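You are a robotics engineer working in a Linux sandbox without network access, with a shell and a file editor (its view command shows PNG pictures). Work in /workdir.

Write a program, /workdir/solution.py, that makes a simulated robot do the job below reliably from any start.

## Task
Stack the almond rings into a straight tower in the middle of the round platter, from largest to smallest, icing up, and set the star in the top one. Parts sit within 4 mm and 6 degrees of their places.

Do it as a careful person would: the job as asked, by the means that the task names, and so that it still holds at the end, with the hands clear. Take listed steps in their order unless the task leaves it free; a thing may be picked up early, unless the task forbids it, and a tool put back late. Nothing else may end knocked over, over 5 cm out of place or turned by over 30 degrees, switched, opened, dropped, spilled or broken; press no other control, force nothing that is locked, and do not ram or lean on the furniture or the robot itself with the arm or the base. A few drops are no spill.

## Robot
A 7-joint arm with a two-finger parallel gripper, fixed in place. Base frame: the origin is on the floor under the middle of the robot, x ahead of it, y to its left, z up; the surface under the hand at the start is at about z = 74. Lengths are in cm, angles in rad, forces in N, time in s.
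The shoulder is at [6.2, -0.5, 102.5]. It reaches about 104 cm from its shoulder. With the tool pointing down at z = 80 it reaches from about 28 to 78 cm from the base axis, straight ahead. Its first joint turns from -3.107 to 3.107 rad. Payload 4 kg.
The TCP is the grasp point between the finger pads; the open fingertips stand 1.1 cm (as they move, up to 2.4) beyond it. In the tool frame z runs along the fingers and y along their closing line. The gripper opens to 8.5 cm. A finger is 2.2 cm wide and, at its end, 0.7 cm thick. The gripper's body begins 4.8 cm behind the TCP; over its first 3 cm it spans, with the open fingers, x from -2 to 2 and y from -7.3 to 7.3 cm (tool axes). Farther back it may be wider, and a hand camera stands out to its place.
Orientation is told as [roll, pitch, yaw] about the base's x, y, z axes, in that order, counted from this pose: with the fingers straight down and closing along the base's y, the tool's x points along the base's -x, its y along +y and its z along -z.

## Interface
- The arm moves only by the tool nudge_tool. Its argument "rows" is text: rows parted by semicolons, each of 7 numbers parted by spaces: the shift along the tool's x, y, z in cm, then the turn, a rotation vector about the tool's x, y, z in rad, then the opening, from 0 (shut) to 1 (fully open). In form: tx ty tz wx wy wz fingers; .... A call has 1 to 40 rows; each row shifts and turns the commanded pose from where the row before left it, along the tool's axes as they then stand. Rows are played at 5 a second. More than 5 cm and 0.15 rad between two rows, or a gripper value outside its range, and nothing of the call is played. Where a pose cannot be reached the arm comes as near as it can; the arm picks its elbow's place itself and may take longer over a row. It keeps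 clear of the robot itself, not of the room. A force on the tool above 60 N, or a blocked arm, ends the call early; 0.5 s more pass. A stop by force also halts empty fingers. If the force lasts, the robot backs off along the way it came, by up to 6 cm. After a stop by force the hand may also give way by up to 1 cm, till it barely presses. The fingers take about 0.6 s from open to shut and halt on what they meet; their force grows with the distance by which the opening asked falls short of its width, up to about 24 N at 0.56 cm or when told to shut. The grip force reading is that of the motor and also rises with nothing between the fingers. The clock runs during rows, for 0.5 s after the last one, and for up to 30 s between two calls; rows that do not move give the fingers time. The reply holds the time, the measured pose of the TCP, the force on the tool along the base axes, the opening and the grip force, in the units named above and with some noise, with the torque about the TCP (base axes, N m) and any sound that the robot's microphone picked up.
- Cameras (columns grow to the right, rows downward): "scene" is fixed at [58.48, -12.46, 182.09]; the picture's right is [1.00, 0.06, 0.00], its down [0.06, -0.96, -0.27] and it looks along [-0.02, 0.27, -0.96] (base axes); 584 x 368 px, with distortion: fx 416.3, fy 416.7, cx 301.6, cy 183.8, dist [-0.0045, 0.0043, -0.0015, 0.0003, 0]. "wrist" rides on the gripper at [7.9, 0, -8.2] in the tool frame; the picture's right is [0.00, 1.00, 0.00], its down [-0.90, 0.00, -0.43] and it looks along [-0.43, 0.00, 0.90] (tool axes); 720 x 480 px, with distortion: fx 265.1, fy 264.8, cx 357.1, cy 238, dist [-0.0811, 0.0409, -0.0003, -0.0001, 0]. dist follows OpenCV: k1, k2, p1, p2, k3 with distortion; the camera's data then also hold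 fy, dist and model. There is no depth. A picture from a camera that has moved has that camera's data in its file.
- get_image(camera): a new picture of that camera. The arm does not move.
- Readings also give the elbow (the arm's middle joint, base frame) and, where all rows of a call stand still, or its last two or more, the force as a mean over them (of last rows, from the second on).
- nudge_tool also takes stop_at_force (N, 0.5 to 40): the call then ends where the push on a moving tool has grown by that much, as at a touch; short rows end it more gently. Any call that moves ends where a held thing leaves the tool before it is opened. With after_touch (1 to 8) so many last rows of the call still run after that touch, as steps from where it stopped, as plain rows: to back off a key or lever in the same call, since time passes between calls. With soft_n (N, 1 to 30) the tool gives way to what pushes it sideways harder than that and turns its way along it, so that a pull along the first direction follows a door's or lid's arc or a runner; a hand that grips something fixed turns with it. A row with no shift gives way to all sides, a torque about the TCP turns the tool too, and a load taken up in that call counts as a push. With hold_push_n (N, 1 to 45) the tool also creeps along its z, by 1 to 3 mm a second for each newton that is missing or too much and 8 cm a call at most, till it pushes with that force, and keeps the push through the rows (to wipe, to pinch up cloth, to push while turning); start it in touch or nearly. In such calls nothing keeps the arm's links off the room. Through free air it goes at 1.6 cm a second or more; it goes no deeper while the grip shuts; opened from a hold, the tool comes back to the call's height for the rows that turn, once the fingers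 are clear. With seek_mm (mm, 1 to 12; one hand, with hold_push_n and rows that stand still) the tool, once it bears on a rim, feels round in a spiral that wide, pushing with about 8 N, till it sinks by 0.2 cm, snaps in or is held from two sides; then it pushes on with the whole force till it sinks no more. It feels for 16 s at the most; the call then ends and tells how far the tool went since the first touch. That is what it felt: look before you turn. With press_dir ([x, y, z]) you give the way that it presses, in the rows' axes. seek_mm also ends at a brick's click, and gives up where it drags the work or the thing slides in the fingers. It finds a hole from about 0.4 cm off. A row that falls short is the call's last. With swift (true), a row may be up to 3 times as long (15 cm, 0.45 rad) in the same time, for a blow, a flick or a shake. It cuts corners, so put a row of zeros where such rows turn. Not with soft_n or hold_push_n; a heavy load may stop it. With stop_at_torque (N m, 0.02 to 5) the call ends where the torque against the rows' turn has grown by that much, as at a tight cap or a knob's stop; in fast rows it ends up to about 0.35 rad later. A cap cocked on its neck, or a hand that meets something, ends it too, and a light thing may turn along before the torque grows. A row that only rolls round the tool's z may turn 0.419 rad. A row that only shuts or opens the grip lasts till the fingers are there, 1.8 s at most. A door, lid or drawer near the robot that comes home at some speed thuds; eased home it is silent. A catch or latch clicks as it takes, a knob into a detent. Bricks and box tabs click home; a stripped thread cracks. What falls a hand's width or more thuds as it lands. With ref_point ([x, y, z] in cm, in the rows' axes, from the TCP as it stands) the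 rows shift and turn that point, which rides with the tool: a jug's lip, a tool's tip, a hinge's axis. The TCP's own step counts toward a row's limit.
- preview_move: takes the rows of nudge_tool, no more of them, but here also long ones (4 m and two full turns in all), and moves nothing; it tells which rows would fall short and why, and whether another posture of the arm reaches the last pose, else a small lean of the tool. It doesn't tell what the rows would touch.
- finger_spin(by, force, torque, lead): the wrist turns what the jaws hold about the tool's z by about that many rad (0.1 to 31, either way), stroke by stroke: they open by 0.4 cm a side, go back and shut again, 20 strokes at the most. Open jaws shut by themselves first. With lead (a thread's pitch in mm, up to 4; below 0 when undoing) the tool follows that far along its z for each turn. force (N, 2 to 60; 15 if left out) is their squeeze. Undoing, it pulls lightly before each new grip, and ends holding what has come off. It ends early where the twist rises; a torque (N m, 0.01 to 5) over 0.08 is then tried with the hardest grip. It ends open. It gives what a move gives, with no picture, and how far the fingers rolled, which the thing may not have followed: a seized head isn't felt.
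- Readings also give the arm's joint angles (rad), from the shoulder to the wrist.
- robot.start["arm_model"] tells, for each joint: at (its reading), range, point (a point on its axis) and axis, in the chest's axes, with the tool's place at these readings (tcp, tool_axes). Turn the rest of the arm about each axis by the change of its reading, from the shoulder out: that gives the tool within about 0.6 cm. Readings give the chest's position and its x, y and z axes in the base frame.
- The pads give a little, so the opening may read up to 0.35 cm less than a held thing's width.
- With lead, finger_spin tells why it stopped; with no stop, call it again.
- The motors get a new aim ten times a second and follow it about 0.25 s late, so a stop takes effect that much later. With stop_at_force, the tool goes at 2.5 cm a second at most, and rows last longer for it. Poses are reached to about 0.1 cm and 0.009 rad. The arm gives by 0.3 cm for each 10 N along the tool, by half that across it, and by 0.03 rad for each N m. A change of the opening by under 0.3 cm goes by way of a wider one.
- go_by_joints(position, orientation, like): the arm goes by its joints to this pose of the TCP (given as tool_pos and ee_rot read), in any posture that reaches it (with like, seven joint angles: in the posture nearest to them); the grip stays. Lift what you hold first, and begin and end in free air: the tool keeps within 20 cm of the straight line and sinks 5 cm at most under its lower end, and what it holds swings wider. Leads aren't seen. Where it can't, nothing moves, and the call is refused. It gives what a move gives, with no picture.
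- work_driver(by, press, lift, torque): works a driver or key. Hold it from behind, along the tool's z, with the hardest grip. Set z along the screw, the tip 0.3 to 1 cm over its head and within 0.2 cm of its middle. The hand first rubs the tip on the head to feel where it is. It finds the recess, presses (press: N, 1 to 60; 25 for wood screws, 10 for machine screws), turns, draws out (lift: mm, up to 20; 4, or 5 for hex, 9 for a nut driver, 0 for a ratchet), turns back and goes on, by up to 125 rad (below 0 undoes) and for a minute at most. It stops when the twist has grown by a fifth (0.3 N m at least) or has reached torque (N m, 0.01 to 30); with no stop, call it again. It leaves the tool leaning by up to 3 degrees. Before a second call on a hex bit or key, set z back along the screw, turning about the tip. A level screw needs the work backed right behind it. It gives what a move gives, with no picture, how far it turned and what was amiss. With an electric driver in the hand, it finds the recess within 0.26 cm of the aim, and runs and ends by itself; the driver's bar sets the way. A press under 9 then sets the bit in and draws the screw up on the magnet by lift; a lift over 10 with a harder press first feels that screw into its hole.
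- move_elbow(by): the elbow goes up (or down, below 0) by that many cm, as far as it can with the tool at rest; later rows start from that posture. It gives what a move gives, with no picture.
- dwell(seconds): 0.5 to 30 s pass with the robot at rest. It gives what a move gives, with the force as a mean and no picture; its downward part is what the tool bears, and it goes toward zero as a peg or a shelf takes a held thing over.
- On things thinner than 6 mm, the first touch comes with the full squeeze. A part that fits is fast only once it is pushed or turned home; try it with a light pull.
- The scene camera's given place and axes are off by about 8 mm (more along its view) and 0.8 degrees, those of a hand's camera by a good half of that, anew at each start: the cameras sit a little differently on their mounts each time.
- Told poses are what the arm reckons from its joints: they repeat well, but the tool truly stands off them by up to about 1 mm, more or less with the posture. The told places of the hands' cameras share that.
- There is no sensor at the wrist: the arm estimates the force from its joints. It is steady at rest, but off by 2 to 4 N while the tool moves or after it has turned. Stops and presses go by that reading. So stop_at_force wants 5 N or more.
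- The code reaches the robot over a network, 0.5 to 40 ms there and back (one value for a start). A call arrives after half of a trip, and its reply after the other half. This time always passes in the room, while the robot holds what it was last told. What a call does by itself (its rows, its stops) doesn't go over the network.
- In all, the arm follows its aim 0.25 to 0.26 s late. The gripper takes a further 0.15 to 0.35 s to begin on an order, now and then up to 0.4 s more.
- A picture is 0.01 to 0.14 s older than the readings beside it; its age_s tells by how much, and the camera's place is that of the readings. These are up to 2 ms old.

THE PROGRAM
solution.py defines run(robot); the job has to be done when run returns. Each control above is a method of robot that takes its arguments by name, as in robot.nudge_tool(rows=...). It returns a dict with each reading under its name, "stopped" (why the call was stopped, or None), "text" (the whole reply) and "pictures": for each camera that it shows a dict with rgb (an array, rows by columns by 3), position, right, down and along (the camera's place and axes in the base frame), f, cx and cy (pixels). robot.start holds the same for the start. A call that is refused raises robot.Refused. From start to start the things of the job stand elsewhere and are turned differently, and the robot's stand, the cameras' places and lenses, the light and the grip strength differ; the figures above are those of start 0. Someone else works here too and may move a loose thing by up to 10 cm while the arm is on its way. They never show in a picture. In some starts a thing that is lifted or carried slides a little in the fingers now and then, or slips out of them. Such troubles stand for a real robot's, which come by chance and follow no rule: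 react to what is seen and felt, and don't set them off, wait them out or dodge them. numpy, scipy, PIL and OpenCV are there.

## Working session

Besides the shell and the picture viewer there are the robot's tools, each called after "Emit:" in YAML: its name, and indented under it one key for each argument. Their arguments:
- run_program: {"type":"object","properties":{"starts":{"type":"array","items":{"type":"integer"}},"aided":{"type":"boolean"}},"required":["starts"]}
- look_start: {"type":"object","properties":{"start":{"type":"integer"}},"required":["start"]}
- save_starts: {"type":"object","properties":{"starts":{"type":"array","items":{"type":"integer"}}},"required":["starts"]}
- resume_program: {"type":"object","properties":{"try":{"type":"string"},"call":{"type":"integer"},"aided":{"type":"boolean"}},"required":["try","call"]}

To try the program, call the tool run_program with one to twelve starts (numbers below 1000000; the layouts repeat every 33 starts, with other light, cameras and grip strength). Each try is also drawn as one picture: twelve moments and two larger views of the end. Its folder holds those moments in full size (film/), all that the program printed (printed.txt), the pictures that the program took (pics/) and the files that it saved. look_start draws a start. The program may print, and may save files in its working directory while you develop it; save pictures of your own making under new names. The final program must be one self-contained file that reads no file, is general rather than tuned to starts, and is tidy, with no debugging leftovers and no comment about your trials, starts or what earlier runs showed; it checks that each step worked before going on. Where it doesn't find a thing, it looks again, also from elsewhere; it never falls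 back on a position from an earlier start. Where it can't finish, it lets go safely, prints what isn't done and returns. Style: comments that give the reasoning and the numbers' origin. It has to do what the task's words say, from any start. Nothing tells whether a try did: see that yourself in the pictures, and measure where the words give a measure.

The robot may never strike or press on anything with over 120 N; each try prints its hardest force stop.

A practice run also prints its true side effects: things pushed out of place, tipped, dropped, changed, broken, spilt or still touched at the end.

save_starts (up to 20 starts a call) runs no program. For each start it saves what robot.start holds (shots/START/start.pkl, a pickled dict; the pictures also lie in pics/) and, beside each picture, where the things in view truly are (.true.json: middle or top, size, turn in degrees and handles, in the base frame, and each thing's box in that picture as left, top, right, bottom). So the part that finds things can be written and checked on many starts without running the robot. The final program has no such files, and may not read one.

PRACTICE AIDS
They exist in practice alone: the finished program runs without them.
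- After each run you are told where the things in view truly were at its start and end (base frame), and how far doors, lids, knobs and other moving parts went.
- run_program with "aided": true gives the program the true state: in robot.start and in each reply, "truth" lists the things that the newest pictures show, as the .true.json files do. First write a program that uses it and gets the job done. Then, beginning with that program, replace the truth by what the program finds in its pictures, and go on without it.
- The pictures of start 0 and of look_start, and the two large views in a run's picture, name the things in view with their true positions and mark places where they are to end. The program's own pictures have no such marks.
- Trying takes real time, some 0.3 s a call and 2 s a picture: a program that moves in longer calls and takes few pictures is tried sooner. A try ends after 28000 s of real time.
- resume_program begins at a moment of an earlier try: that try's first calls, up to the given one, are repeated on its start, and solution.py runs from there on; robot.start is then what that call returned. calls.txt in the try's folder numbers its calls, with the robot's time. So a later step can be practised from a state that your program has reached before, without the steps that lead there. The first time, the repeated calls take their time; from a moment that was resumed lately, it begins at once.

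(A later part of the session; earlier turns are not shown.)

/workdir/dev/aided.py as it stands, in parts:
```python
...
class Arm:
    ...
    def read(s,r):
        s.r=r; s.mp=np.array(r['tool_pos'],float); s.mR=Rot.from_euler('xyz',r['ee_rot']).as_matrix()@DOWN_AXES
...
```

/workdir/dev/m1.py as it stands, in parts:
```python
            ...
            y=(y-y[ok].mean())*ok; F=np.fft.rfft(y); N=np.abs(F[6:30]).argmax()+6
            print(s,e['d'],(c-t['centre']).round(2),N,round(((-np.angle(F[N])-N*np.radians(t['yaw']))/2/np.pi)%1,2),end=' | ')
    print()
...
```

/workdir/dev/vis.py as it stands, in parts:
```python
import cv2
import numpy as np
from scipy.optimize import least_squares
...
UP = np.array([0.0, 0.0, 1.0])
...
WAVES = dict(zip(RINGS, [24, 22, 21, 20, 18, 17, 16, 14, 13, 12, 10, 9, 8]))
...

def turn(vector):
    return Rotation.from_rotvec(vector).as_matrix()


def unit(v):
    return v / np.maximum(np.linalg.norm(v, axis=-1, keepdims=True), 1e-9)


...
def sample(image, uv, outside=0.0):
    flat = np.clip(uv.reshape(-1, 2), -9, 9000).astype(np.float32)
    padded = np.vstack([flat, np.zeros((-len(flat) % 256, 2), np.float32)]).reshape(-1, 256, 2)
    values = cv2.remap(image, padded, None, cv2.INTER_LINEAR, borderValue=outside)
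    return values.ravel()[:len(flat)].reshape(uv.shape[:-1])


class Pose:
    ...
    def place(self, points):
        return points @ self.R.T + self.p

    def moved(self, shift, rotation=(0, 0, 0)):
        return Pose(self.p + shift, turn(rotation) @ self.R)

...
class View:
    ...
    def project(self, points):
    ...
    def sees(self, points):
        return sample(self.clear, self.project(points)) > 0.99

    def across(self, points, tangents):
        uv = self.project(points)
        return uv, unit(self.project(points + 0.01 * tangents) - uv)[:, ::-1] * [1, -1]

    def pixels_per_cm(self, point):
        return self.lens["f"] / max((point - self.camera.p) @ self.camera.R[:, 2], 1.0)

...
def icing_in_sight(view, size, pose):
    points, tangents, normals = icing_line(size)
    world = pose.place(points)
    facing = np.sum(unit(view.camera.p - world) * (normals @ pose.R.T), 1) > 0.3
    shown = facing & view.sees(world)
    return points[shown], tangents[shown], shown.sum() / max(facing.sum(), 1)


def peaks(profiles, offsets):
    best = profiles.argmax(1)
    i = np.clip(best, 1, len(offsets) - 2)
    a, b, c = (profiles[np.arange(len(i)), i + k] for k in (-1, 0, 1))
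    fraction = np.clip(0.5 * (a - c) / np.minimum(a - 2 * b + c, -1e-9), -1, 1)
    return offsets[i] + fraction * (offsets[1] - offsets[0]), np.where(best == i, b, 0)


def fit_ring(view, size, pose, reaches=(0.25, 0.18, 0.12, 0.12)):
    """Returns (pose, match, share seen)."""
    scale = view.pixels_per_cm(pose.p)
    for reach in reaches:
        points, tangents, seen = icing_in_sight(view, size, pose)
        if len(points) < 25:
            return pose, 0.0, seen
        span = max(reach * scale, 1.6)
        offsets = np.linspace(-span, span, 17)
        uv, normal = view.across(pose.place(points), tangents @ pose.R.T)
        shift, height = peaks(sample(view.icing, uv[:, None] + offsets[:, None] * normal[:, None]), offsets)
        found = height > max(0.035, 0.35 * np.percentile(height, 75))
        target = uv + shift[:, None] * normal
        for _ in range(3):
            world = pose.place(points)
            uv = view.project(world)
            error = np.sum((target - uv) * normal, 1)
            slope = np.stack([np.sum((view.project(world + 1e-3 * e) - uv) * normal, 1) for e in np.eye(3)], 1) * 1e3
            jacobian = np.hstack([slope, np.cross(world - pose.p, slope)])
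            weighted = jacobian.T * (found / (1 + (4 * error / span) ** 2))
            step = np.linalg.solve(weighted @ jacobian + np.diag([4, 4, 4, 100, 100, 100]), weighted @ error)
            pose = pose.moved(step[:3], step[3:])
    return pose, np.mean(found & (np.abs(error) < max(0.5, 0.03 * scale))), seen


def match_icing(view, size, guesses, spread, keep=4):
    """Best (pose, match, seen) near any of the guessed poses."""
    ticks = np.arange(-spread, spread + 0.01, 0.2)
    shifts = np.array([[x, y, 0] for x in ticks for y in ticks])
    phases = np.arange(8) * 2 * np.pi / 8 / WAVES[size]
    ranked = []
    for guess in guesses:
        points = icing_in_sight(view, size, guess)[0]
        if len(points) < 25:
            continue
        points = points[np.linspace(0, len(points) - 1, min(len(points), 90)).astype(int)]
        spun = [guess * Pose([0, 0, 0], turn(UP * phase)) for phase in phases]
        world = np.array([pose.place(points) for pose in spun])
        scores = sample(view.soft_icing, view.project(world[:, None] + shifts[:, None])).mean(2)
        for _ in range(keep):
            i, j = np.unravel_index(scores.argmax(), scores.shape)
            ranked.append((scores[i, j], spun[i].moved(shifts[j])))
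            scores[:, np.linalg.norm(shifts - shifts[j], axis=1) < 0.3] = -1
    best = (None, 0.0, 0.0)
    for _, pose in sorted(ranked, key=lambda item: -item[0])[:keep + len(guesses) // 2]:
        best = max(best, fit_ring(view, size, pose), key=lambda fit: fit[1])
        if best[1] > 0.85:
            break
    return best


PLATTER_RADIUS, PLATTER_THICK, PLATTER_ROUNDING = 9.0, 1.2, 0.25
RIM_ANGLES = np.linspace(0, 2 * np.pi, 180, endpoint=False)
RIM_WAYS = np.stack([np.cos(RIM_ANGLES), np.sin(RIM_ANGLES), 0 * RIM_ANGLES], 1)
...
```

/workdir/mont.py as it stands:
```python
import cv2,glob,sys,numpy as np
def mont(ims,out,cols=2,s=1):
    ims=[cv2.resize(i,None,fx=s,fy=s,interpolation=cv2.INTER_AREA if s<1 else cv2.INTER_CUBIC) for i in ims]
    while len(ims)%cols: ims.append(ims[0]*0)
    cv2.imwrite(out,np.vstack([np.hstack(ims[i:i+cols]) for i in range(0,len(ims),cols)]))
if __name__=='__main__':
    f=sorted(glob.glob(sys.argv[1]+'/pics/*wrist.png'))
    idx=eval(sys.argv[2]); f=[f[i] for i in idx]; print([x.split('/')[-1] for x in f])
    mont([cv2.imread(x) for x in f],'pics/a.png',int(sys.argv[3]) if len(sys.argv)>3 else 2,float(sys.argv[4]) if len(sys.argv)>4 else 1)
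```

View /workdir/pics/a.png

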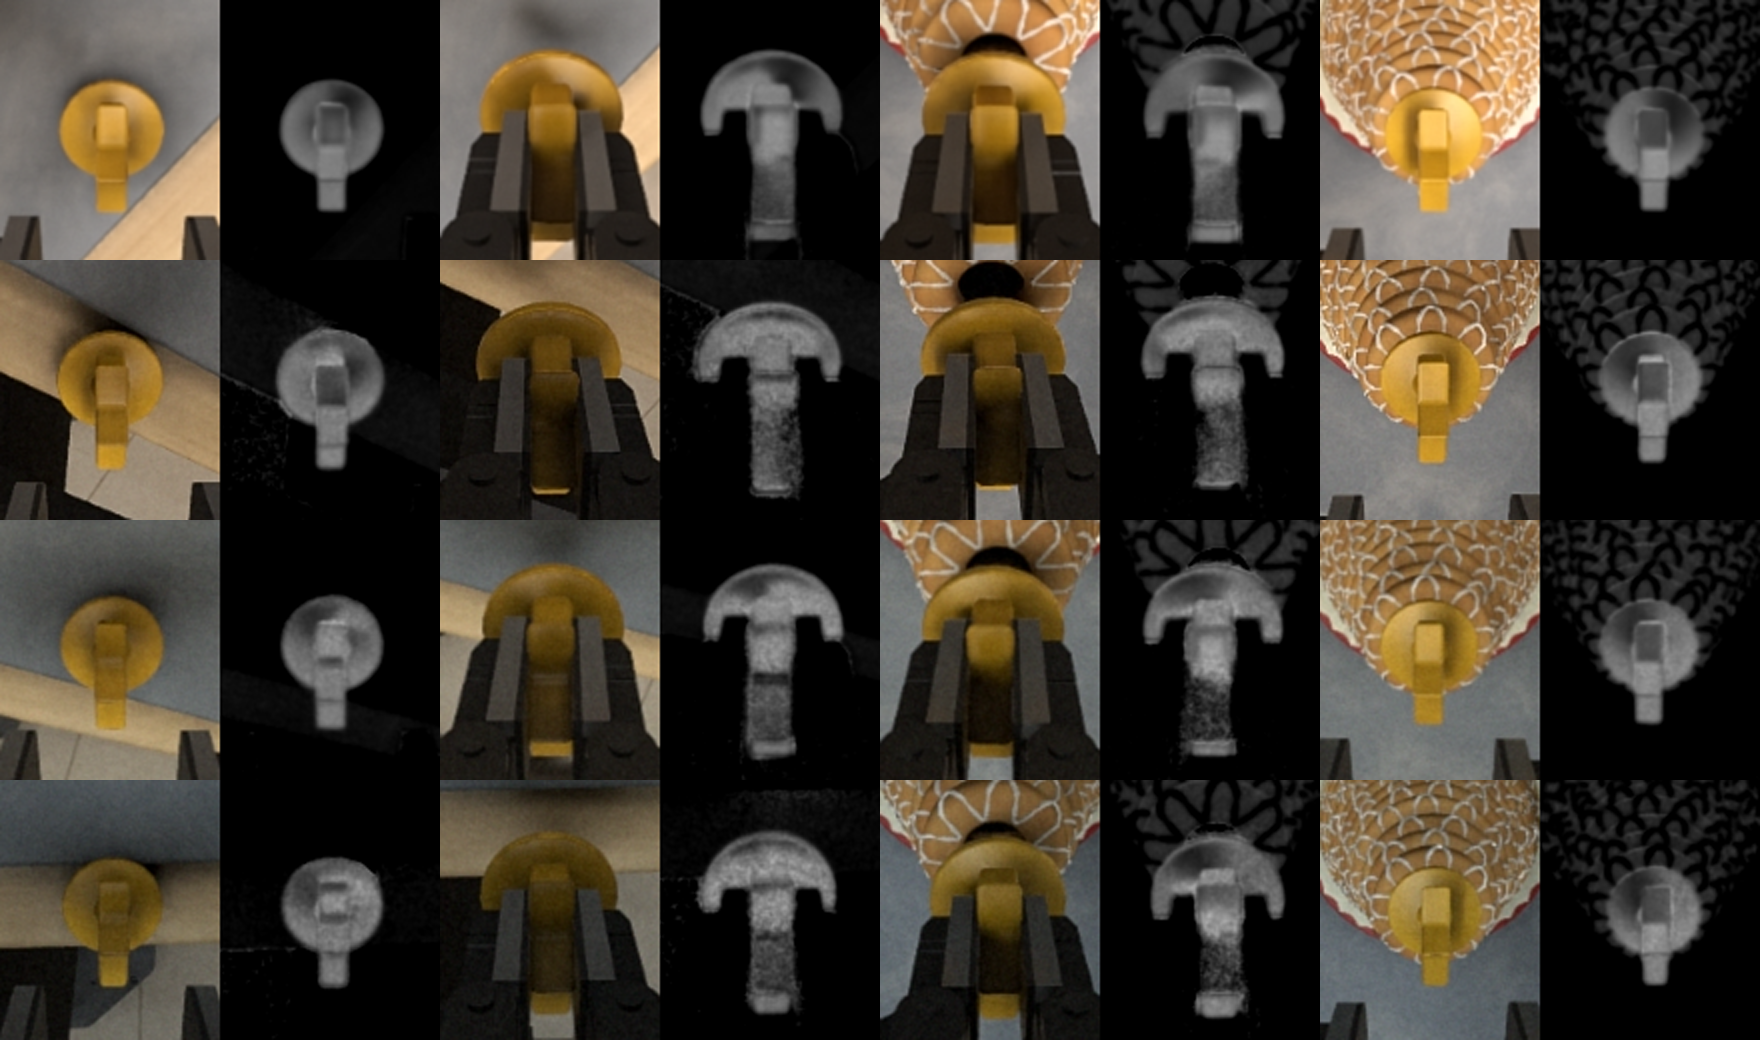

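```bash
cd /workdir; python3 - <<'E'
s=open('dev/vis.py').read()
a=s.index("def fit_ring"); b=s.index("def match_icing"); c=s.index("PLATTER_RADIUS, PLATTER_THICK")
new='''def adjust(view, pose, points, target, normal, found, span, stiffness):
    """Gauss-Newton steps that bring model points onto the lines found for them."""
    start = pose
    for _ in range(4):
        world = pose.place(points)
        uv = view.project(world)
        error = np.sum((target - uv) * normal, 1)
        slope = np.stack([np.sum((view.project(world + 1e-3 * e) - uv) * normal, 1) for e in np.eye(3)], 1) * 1e3
        jacobian = np.hstack([slope, np.cross(world - pose.p, slope)])
        weighted = jacobian.T * (found / (1 + (3 * error / span) ** 2))
        gone = np.r_[pose.p - start.p, Rotation.from_matrix(pose.R @ start.R.T).as_rotvec()]
        step = np.linalg.solve(weighted @ jacobian + np.diag(stiffness), weighted @ error - stiffness * gone)
        pose = pose.moved(step[:3], step[3:])
    return pose, error


def fit_ring(view, size, pose):
    scale = view.pixels_per_cm(pose.p)
    for reach in (0.3, 0.25, 0.25, 0.18, 0.12, 0.12):
        points, tangents, seen = icing_in_sight(view, size, pose)
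        if len(points) < 25:
            return NO_FIT
        span = max(reach * scale, 1.6)
        offsets = np.linspace(-span, span, 17)
        uv, normal = view.across(pose.place(points), tangents @ pose.R.T)
        shift, height = peaks(sample(view.icing, uv[:, None] + offsets[:, None] * normal[:, None]), offsets)
        found = height > max(0.035, 0.35 * np.percentile(height, 75))
        pose, error = adjust(view, pose, points, uv + shift[:, None] * normal, normal, found, span, LOOSE)
    return Fit(pose, np.mean(found & (np.abs(error) < max(0.6, 0.03 * scale))), seen)


def shift_grid(spread):
    ticks = np.arange(-spread, spread + 0.01, 0.2)
    return np.array([[x, y, 0] for x in ticks for y in ticks])


def match_ring(view, size, guesses, spread, tries=5):
    shifts = shift_grid(spread)
    phases = np.arange(8) * 2 * np.pi / 8 / WAVES[size]
    ranked = []
    for guess in guesses:
        points = icing_in_sight(view, size, guess)[0]
        if len(points) < 25:
            continue
        points = points[np.linspace(0, len(points) - 1, min(len(points), 90)).astype(int)]
        spun = [guess * Pose([0, 0, 0], turn(UP * phase)) for phase in phases]
        world = np.array([pose.place(points) for pose in spun])
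        scores = sample(view.soft_icing, view.project(world[:, None] + shifts[:, None])).mean(2)
        for _ in range(2):
            i, j = np.unravel_index(scores.argmax(), scores.shape)
            ranked.append((scores[i, j], spun[i].moved(shifts[j])))
            scores[:, np.linalg.norm(shifts - shifts[j], axis=1) < 0.3] = -1
    best = NO_FIT
    for _, pose in sorted(ranked, key=lambda item: -item[0])[:tries]:
        best = max(best, fit_ring(view, size, pose), key=lambda fit: fit.match)
        if best.match > 0.85:
            break
    return best


'''
s=s[:a]+new+s[c:]
s=s.replace("import cv2\n","from collections import namedtuple\n\nimport cv2\n").replace("def turn(",'''Fit = namedtuple("Fit", "pose match seen")
NO_FIT = Fit(None, 0.0, 0.0)
LOOSE = np.array([2.0, 2, 2, 50, 50, 50])


def turn(''',1)
s=s.replace("9.0, 1.2, 0.25","8.97, 1.0, 0.16")
s+='''

SD = np.array([0.9, 1.2, 1.75, 1.55, 3.3, 2.0, 0.95, 0.5])


def star_parts():
    def drum(radius, low, high):
        ways = RIM_WAYS[::5] * radius
        return np.vstack([ways + UP * low, ways + UP * high])

    def point(k):
        corners = [(0, 0), (SD[6], k - 0.5), (SD[5], k), (SD[6], k + 0.5)]
        return np.array([[r * np.sin(0.4 * np.pi * a), y, SD[4] + r * np.cos(0.4 * np.pi * a)]
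                         for r, a in corners for y in (-SD[7], SD[7])])

    parts = [drum(SD[0], 0, SD[1]), drum(SD[2], SD[1], SD[3])] + [point(k) for k in range(5)]
    return [part - UP * 1.2 for part in parts]


def star_outline(view, pose):
    """Points on the star's silhouette, in its own frame, and their outward directions in the picture."""
    points, normals, hulls = [], [], []
    for part in star_parts():
        uv = view.project(pose.place(part))
        order = cv2.convexHull(uv.astype(np.float32), returnPoints=False).ravel()
        side = np.roll(uv[order], -1, 0) - uv[order]
        outward = unit(side[:, ::-1] * [1, -1])
        hulls.append((outward, np.sum(outward * uv[order], 1)))
        for a, b, length, normal in zip(order, np.roll(order, -1), np.linalg.norm(side, axis=1), outward):
            count = int(np.clip(length / 2.5, 1, 12))
            points += [part[a] + (part[b] - part[a]) * (k + 0.5) / count for k in range(count)]
            normals += [normal] * count
    points, normals = np.array(points), np.array(normals)
    beyond = view.project(pose.place(points)) + 1.5 * normals
    free = np.all([(beyond @ outward.T - limit).max(1) > 0 for outward, limit in hulls], 0)
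    shown = free & view.sees(pose.place(points))
    return points[shown], normals[shown], shown.sum() / max(free.sum(), 1)


def star_edges(view, pose, reach):
    points, normal, seen = star_outline(view, pose)
    uv = view.project(pose.place(points))
    span = max(reach * view.pixels_per_cm(pose.p), 2.0)
    offsets = np.linspace(-span, span, 25)
    line = uv[:, None] + offsets[:, None] * normal[:, None]
    shift, height = peaks(sample(view.gold, line - normal[:, None]) - sample(view.gold, line + normal[:, None]), offsets)
    edge = uv + shift[:, None] * normal
    inside = sample(view.gold, edge - 2 * normal)
    return points, edge, normal, (height > 0.04) & (inside > 0.27), span, seen


def fit_star(view, pose, stiffness):
    for reach in (0.4, 0.3, 0.2, 0.12):
        if len(star_outline(view, pose)[0]) < 20:
            return NO_FIT
        points, edge, normal, found, span, seen = star_edges(view, pose, reach)
        pose, error = adjust(view, pose, points, edge, normal, found, span, stiffness)
    return Fit(pose, np.mean(found & (np.abs(error) < max(0.8, 0.06 * view.pixels_per_cm(pose.p)))), seen)
'''
open('dev/vis.py','w').write(s)
E
cat > dev/t5.py <<'E'
import sys,pickle,time,json; sys.path.insert(0,'dev'); sys.path.insert(0,'.')
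import vis
from vis import *
from mont import mont
MT=pickle.load(open('dev/mt.pkl','rb')); D=[]
for s in (1,27,32,8):
    L=pickle.load(open(f'runs/006_start{s}/log.pkl','rb')); m=Pose(MT[s][:3],turn(MT[s][3:]))
    for e in L:
        T={t['size'][0]:t for t in e['truth']}
        if 3.8 in T and (e['d']==3.8 or e['tag']=='pre' and e['d'] in(8.2,6.6)):
            t=T[3.8]; c=np.array(t['centre']); c[2]=t['foot_top_z'][0]+1.2; v=View(e['pic'],m); P=Pose(c,turn(UP*np.radians(t['yaw'])))
            if star_outline(v,P)[2]>.2 and np.linalg.norm(v.camera.p-c)<26: D.append([e['tag'] if e['d']==3.8 else 'far',v,P,P])
for n in ('009','011','013'):
    pic=json.load(open(f'runs/004_start3/pics/{n}_wrist.json')); pic['rgb']=cv2.imread(f'runs/004_start3/pics/{n}_wrist.png')[...,::-1]
    P=Pose([51.2,17.9,76.2],turn(UP*np.radians(-44))); D.append(['side',View(pic,Pose([0,0,0])),P,P])
for it in range(4):
    for d in D:
        f=fit_star(d[1],d[2],np.array([2,2,2 if d[0]=='side' else 1e5,1e4,1e4,50.])); d[2]=f.pose
    # shape
    E=[star_edges(d[1],d[2],.2) for d in D]; base=np.vstack(star_parts())
    def shape_pts(P):
        # linear map of outline points onto part vertices
        W=[]
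        for p in P:
            dd=np.linalg.norm(base-p,axis=1); W.append(p)
        return W
    def cost(x):
        vis.SD[:]=x; c=0
        for d,e in zip(D,E):
            pts,n,_=star_outline(d[1],d[2]); uv=d[1].project(d[2].place(pts)); ed=e[1][e[3]]
            j=np.linalg.norm(ed[:,None]-uv[None],axis=2).argmin(1); c+=np.log(1+(((ed-uv[j])*n[j]).sum(1)/.7)**2).sum()
        return c
    x=vis.SD.copy(); c0=cost(x)
    for st in (.06,.03,.015):
        for j in range(8):
            for sg in (1,-1):
                y=x.copy(); y[j]+=sg*st; c=cost(y)
                if c<c0: x,c0=y,c; break
    vis.SD[:]=x; print(x.round(2),c0)
ims=[]
for tag,v,P,P0 in D:
    f=fit_star(v,P0 if tag!='side' else P,np.array([2,2,2,1e3,1e3,50.])); print(tag,(f.pose.p-P0.p).round(2),np.degrees(Rotation.from_matrix(f.pose.R@P0.R.T).as_rotvec()).round(0),round(f.match,2),round(f.seen,2))
    im=cv2.resize(v.lens['rgb'][...,::-1],None,fx=3,fy=3,interpolation=cv2.INTER_CUBIC)
    for u in v.project(f.pose.place(star_outline(v,f.pose)[0])): cv2.circle(im,tuple(int(a) for a in (u+.5)*3),1,(255,0,0),-1)
    u=(v.project(P.p+UP*1.3)*3).astype(int); im=cv2.copyMakeBorder(im,200,200,200,200,0); ims.append(im[u[1]+20:u[1]+380,u[0]+50:u[0]+350])
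mont(ims[:7]+ims[-3:],'pics/a.png',5,1)
E
time python3 dev/t5.py
```

```text
[0.92 1.17 1.76 1.66 3.36 2.   0.87 0.5 ] 1012.0659326409126
[0.93 1.18 1.8  1.7  3.4  2.   0.86 0.48] 860.5403417273205
[0.89 1.18 1.81 1.78 3.4  2.   0.84 0.47] 723.6715128055873
[0.89 1.18 1.82 1.76 3.4  2.   0.88 0.47] 604.0765685040524
far [ 0.07  0.15 -0.08] [ 2.  1. -4.] 0.88 0.65
pre [ 0.13 -0.    0.24] [ 0.  0. -1.] 0.87 1.0
shut [ 0.05  0.04 -0.04] [-3. -4. -2.] 0.8 0.45
lift [-0.05  0.01 -0.09] [-1. -4. -0.] 0.98 0.39
over [-0.11 -0.01  0.03] [ 1.  1. -2.] 0.64 0.46
set [-0.16  0.05 -0.08] [-5. -2.  0.] 0.88 0.45
after [-0.1   0.02  0.14] [-0.  1.  1.] 0.79 1.0
pre [0.29 0.19 0.19] [ 1. -2.  0.] 0.98 0.94
shut [0.24 0.26 0.18] [ 4.  2. -5.] 1.0 0.37
lift [0.15 0.11 0.14] [-0. -0. -0.] 1.0 0.2
over [ 0.11  0.29 -0.  ] [3. 3. 1.] 0.84 0.38
set [ 0.02  0.19 -0.22] [2. 1. 3.] 0.96 0.35
after [0.06 0.38 0.15] [-1.  1.  0.] 0.88 1.0
far [0.09 0.22 0.08] [ 3. -1.  0.] 0.84 1.0
pre [0.11 0.17 0.18] [ 1. -1.  0.] 0.91 1.0
shut [0.06 0.16 0.06] [ 3.  0. -3.] 0.81 0.36
lift [0.03 0.08 0.03] [-1.  0. -0.] 0.97 0.34
over [-0.08  0.09  0.06] [-4.  1. -3.] 0.75 0.51
set [-0.11  0.08 -0.07] [ 4.  3. -1.] 0.95 0.34
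after [-0.15  0.07 -0.01] [-1. -1.  1.] 0.85 1.0
far [0.22 0.2  0.27] [3. 2. 2.] 0.76 0.49
far [0.24 0.2  0.3 ] [4. 2. 4.] 0.76 0.5
pre [ 0.4  -0.03  0.46] [-0. -5.  2.] 0.77 0.76
shut [ 0.26 -0.03  0.05] [-0. -6.  0.] 0.95 0.37
lift [ 0.01  0.06 -0.04] [ 1. -0. -2.] 1.0 0.38
over [ 0.15 -0.    0.03] [-1.  0.  3.] 0.73 0.42
set [ 0.08 -0.04 -0.04] [4. 2. 1.] 0.9 0.39
after [0.08 0.03 0.13] [0. 0. 2.] 0.85 1.0
side [-0.61 -0.3  -0.09] [-1.  0.  1.] 0.84 1.0
side [ 0.94  0.53 -0.79] [ 0. -4.  8.] 0.21 1.0
side [ 2.38  2.57 -0.8 ] [ -0.  -6. -31.] 0.35 1.0
real	0m32.369s
user	0m28.408s
sys	0m1.055s
```

View /workdir/pics/a.png

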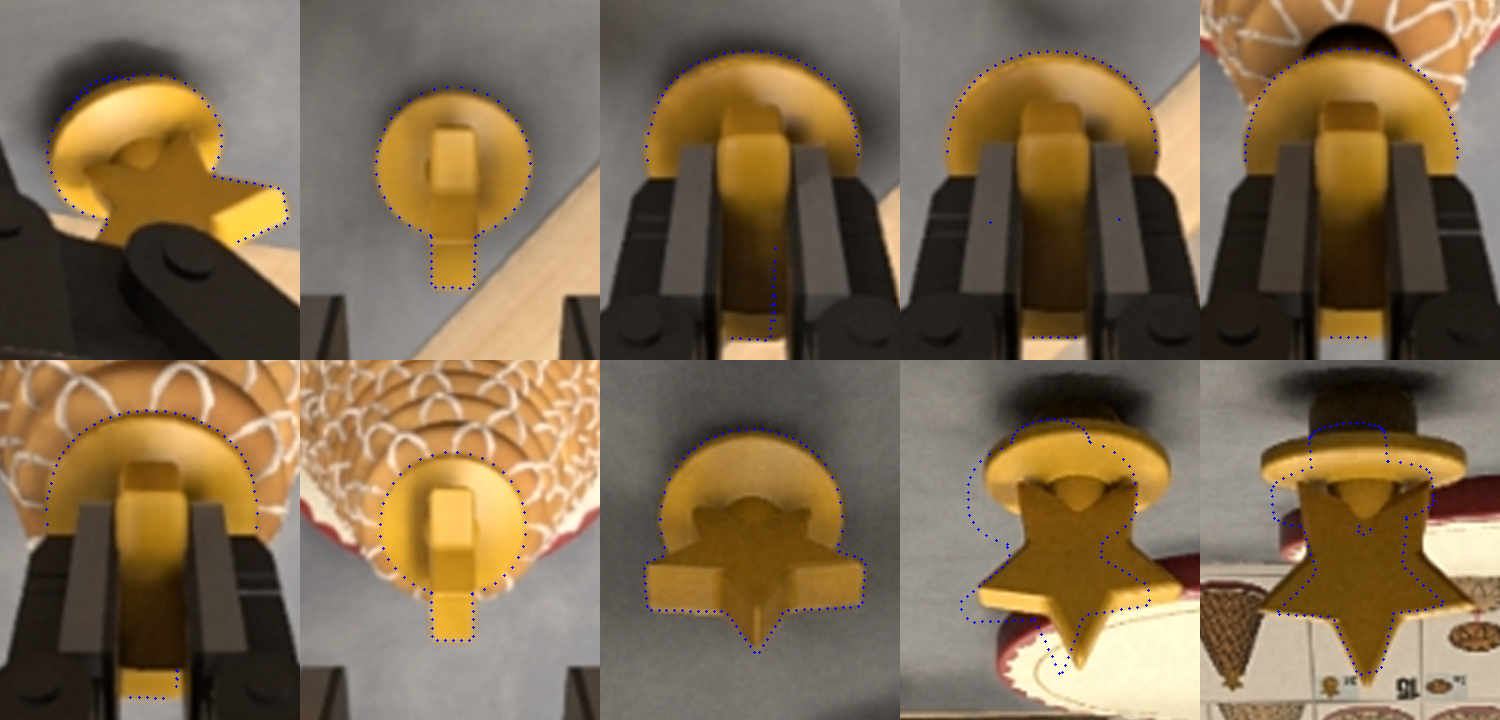

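```bash
cd /workdir; python3 - <<'E'
s=open('dev/vis.py').read()
s=s.replace('''    shift, height = peaks(sample(view.gold, line - normal[:, None]) - sample(view.gold, line + normal[:, None]), offsets)
    edge = uv + shift[:, None] * normal
    inside = sample(view.gold, edge - 2 * normal)
    return points, edge, normal, (height > 0.04) & (inside > 0.27), span, seen
''','''

    def fall(image, half):
        return sample(image, line - half * normal[:, None]) - sample(image, line + half * normal[:, None])

    contrast = np.sqrt(sum(fall(channel, 0.75) ** 2 for channel in view.rgb))
    shift, height = peaks(contrast * np.clip(fall(view.gold, 2.0) / 0.1, 0, 1), offsets)
    edge = uv + shift[:, None] * normal
    return points, edge, normal, (height > 5) & (sample(view.gold, edge - 2 * normal) > 0.27), span, seen
'''[1:])
s+='''

def match_star(view, guesses, spread, stiffness, tries=3):
    shifts = shift_grid(spread)
    ranked = []
    for guess in guesses:
        points, normal, _ = star_outline(view, guess)
        if len(points) >= 20:
            uv = view.project(guess.place(points) + shifts[:, None])
            scores = (sample(view.gold, uv - 2.5 * normal) - sample(view.gold, uv + 2.5 * normal)).mean(1)
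            ranked.append((scores.max(), guess.moved(shifts[scores.argmax()])))
    fits = [fit_star(view, pose, stiffness) for _, pose in sorted(ranked, key=lambda item: -item[0])[:tries]]
    return max(fits, key=lambda fit: fit.match, default=NO_FIT)
'''
open('dev/vis.py','w').write(s)
s=open('dev/t5.py').read()
s=s.replace("D.append(['side',View(pic,Pose([0,0,0])),P,P])","v=View(pic,Pose([0,0,0])); P=match_star(v,[P.moved(UP*z) for z in np.arange(-.8,.9,.2)],.8,np.array([2,2,2,1e4,1e4,50.])).pose; D.append(['side',v,P,P])").replace("range(4):\n    for d","range(6):\n    for d")
s=s.replace("print(tag,(f.pose","print(tag[:2],end=' ');print((f.pose").replace("round(f.seen,2))","end=' | ')").replace("1e3,1e3,50","1e4,1e4,50")
open('dev/t5.py','w').write(s)
E
time python3 dev/t5.py
```

```text
[0.92 1.21 1.78 1.64 3.3  2.04 0.96 0.5 ] 957.0710741503401
[0.93 1.23 1.81 1.66 3.32 2.06 0.96 0.48] 801.5560150700836
[0.92 1.23 1.82 1.67 3.33 2.06 0.96 0.48] 649.9548360844083
[0.9  1.23 1.82 1.69 3.33 2.06 0.98 0.48] 596.004232509535
[0.9  1.23 1.84 1.67 3.34 2.06 0.98 0.48] 590.6485166342425
[0.87 1.23 1.84 1.67 3.34 2.04 0.98 0.48] 550.3467222104351
fa [ 0.07 -0.09 -0.18] [ 1. -0. -1.] 0.88 | pr [-0.05  0.    0.01] [ 0.  0. -0.] 0.87 | sh [-0.06  0.08 -0.05] [-0. -0. -1.] 0.68 | li [-0.03  0.    0.03] [-0. -0.  1.] 0.71 | ov [-0.09 -0.03  0.05] [-0. -0. -0.] 0.96 | se [-0.16  0.1  -0.04] [ 0. -0.  2.] 0.89 | af [-0.08  0.03  0.12] [0. 0. 0.] 0.77 | pr [ 0.07  0.08 -0.06] [ 0. -0. -0.] 0.92 | sh [0.16 0.21 0.14] [0. 1. 1.] 0.81 | li [0.17 0.13 0.14] [ 0. -0. -2.] 0.96 | ov [ 0.1   0.24 -0.06] [2. 0. 4.] 0.96 | se [ 0.07  0.23 -0.19] [ 1. -1.  3.] 0.86 | af [0.06 0.35 0.06] [-0.  1.  0.] 0.75 | fa [ 0.01 -0.   -0.1 ] [ 0. -0.  1.] 0.74 | pr [0.03 0.04 0.03] [ 0. -0. -0.] 0.93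 | sh [0.01 0.07 0.01] [ 0. -0. -1.] 0.95 | li [0.06 0.13 0.11] [-0.  0.  1.] 1.0 | ov [-0.09  0.1   0.08] [ 0.  0. -3.] 0.93 | se [-0.08  0.09  0.03] [ 0. -0. -0.] 0.88 | af [-0.14  0.11  0.  ] [-0. -0. -0.] 0.73 | fa [-0.29 -0.21 -0.26] [ 1.  0. -0.] 0.76 | fa [-0.21 -0.12 -0.13] [ 1. -0. -0.] 0.74 | pr [ 0.15 -0.04  0.09] [-0. -0. -1.] 0.86 | sh [ 0.14 -0.02  0.07] [ 0. -0. -0.] 0.95 | li [0.09 0.04 0.1 ] [ 0. -0.  1.] 1.0 | ov [0.16 0.02 0.08] [-0.  0. -0.] 0.76 | se [ 0.13 -0.01  0.1 ] [-0. -0.  1.] 0.84 | af [0.11 0.05 0.2 ] [-0. -0.  1.] 0.69 | si [ 0.16  0.17 -0.48] [-1.  1. -1.] 0.62 | si [ 0.44  0.46 -0.52] [ -1.   0. -17.] 0.53 | si [ 0.1   0.09 -0.11] [-3.  2. -6.] 0.56 | 
real	0m48.165s
user	0m44.202s
sys	0m1.072s
```

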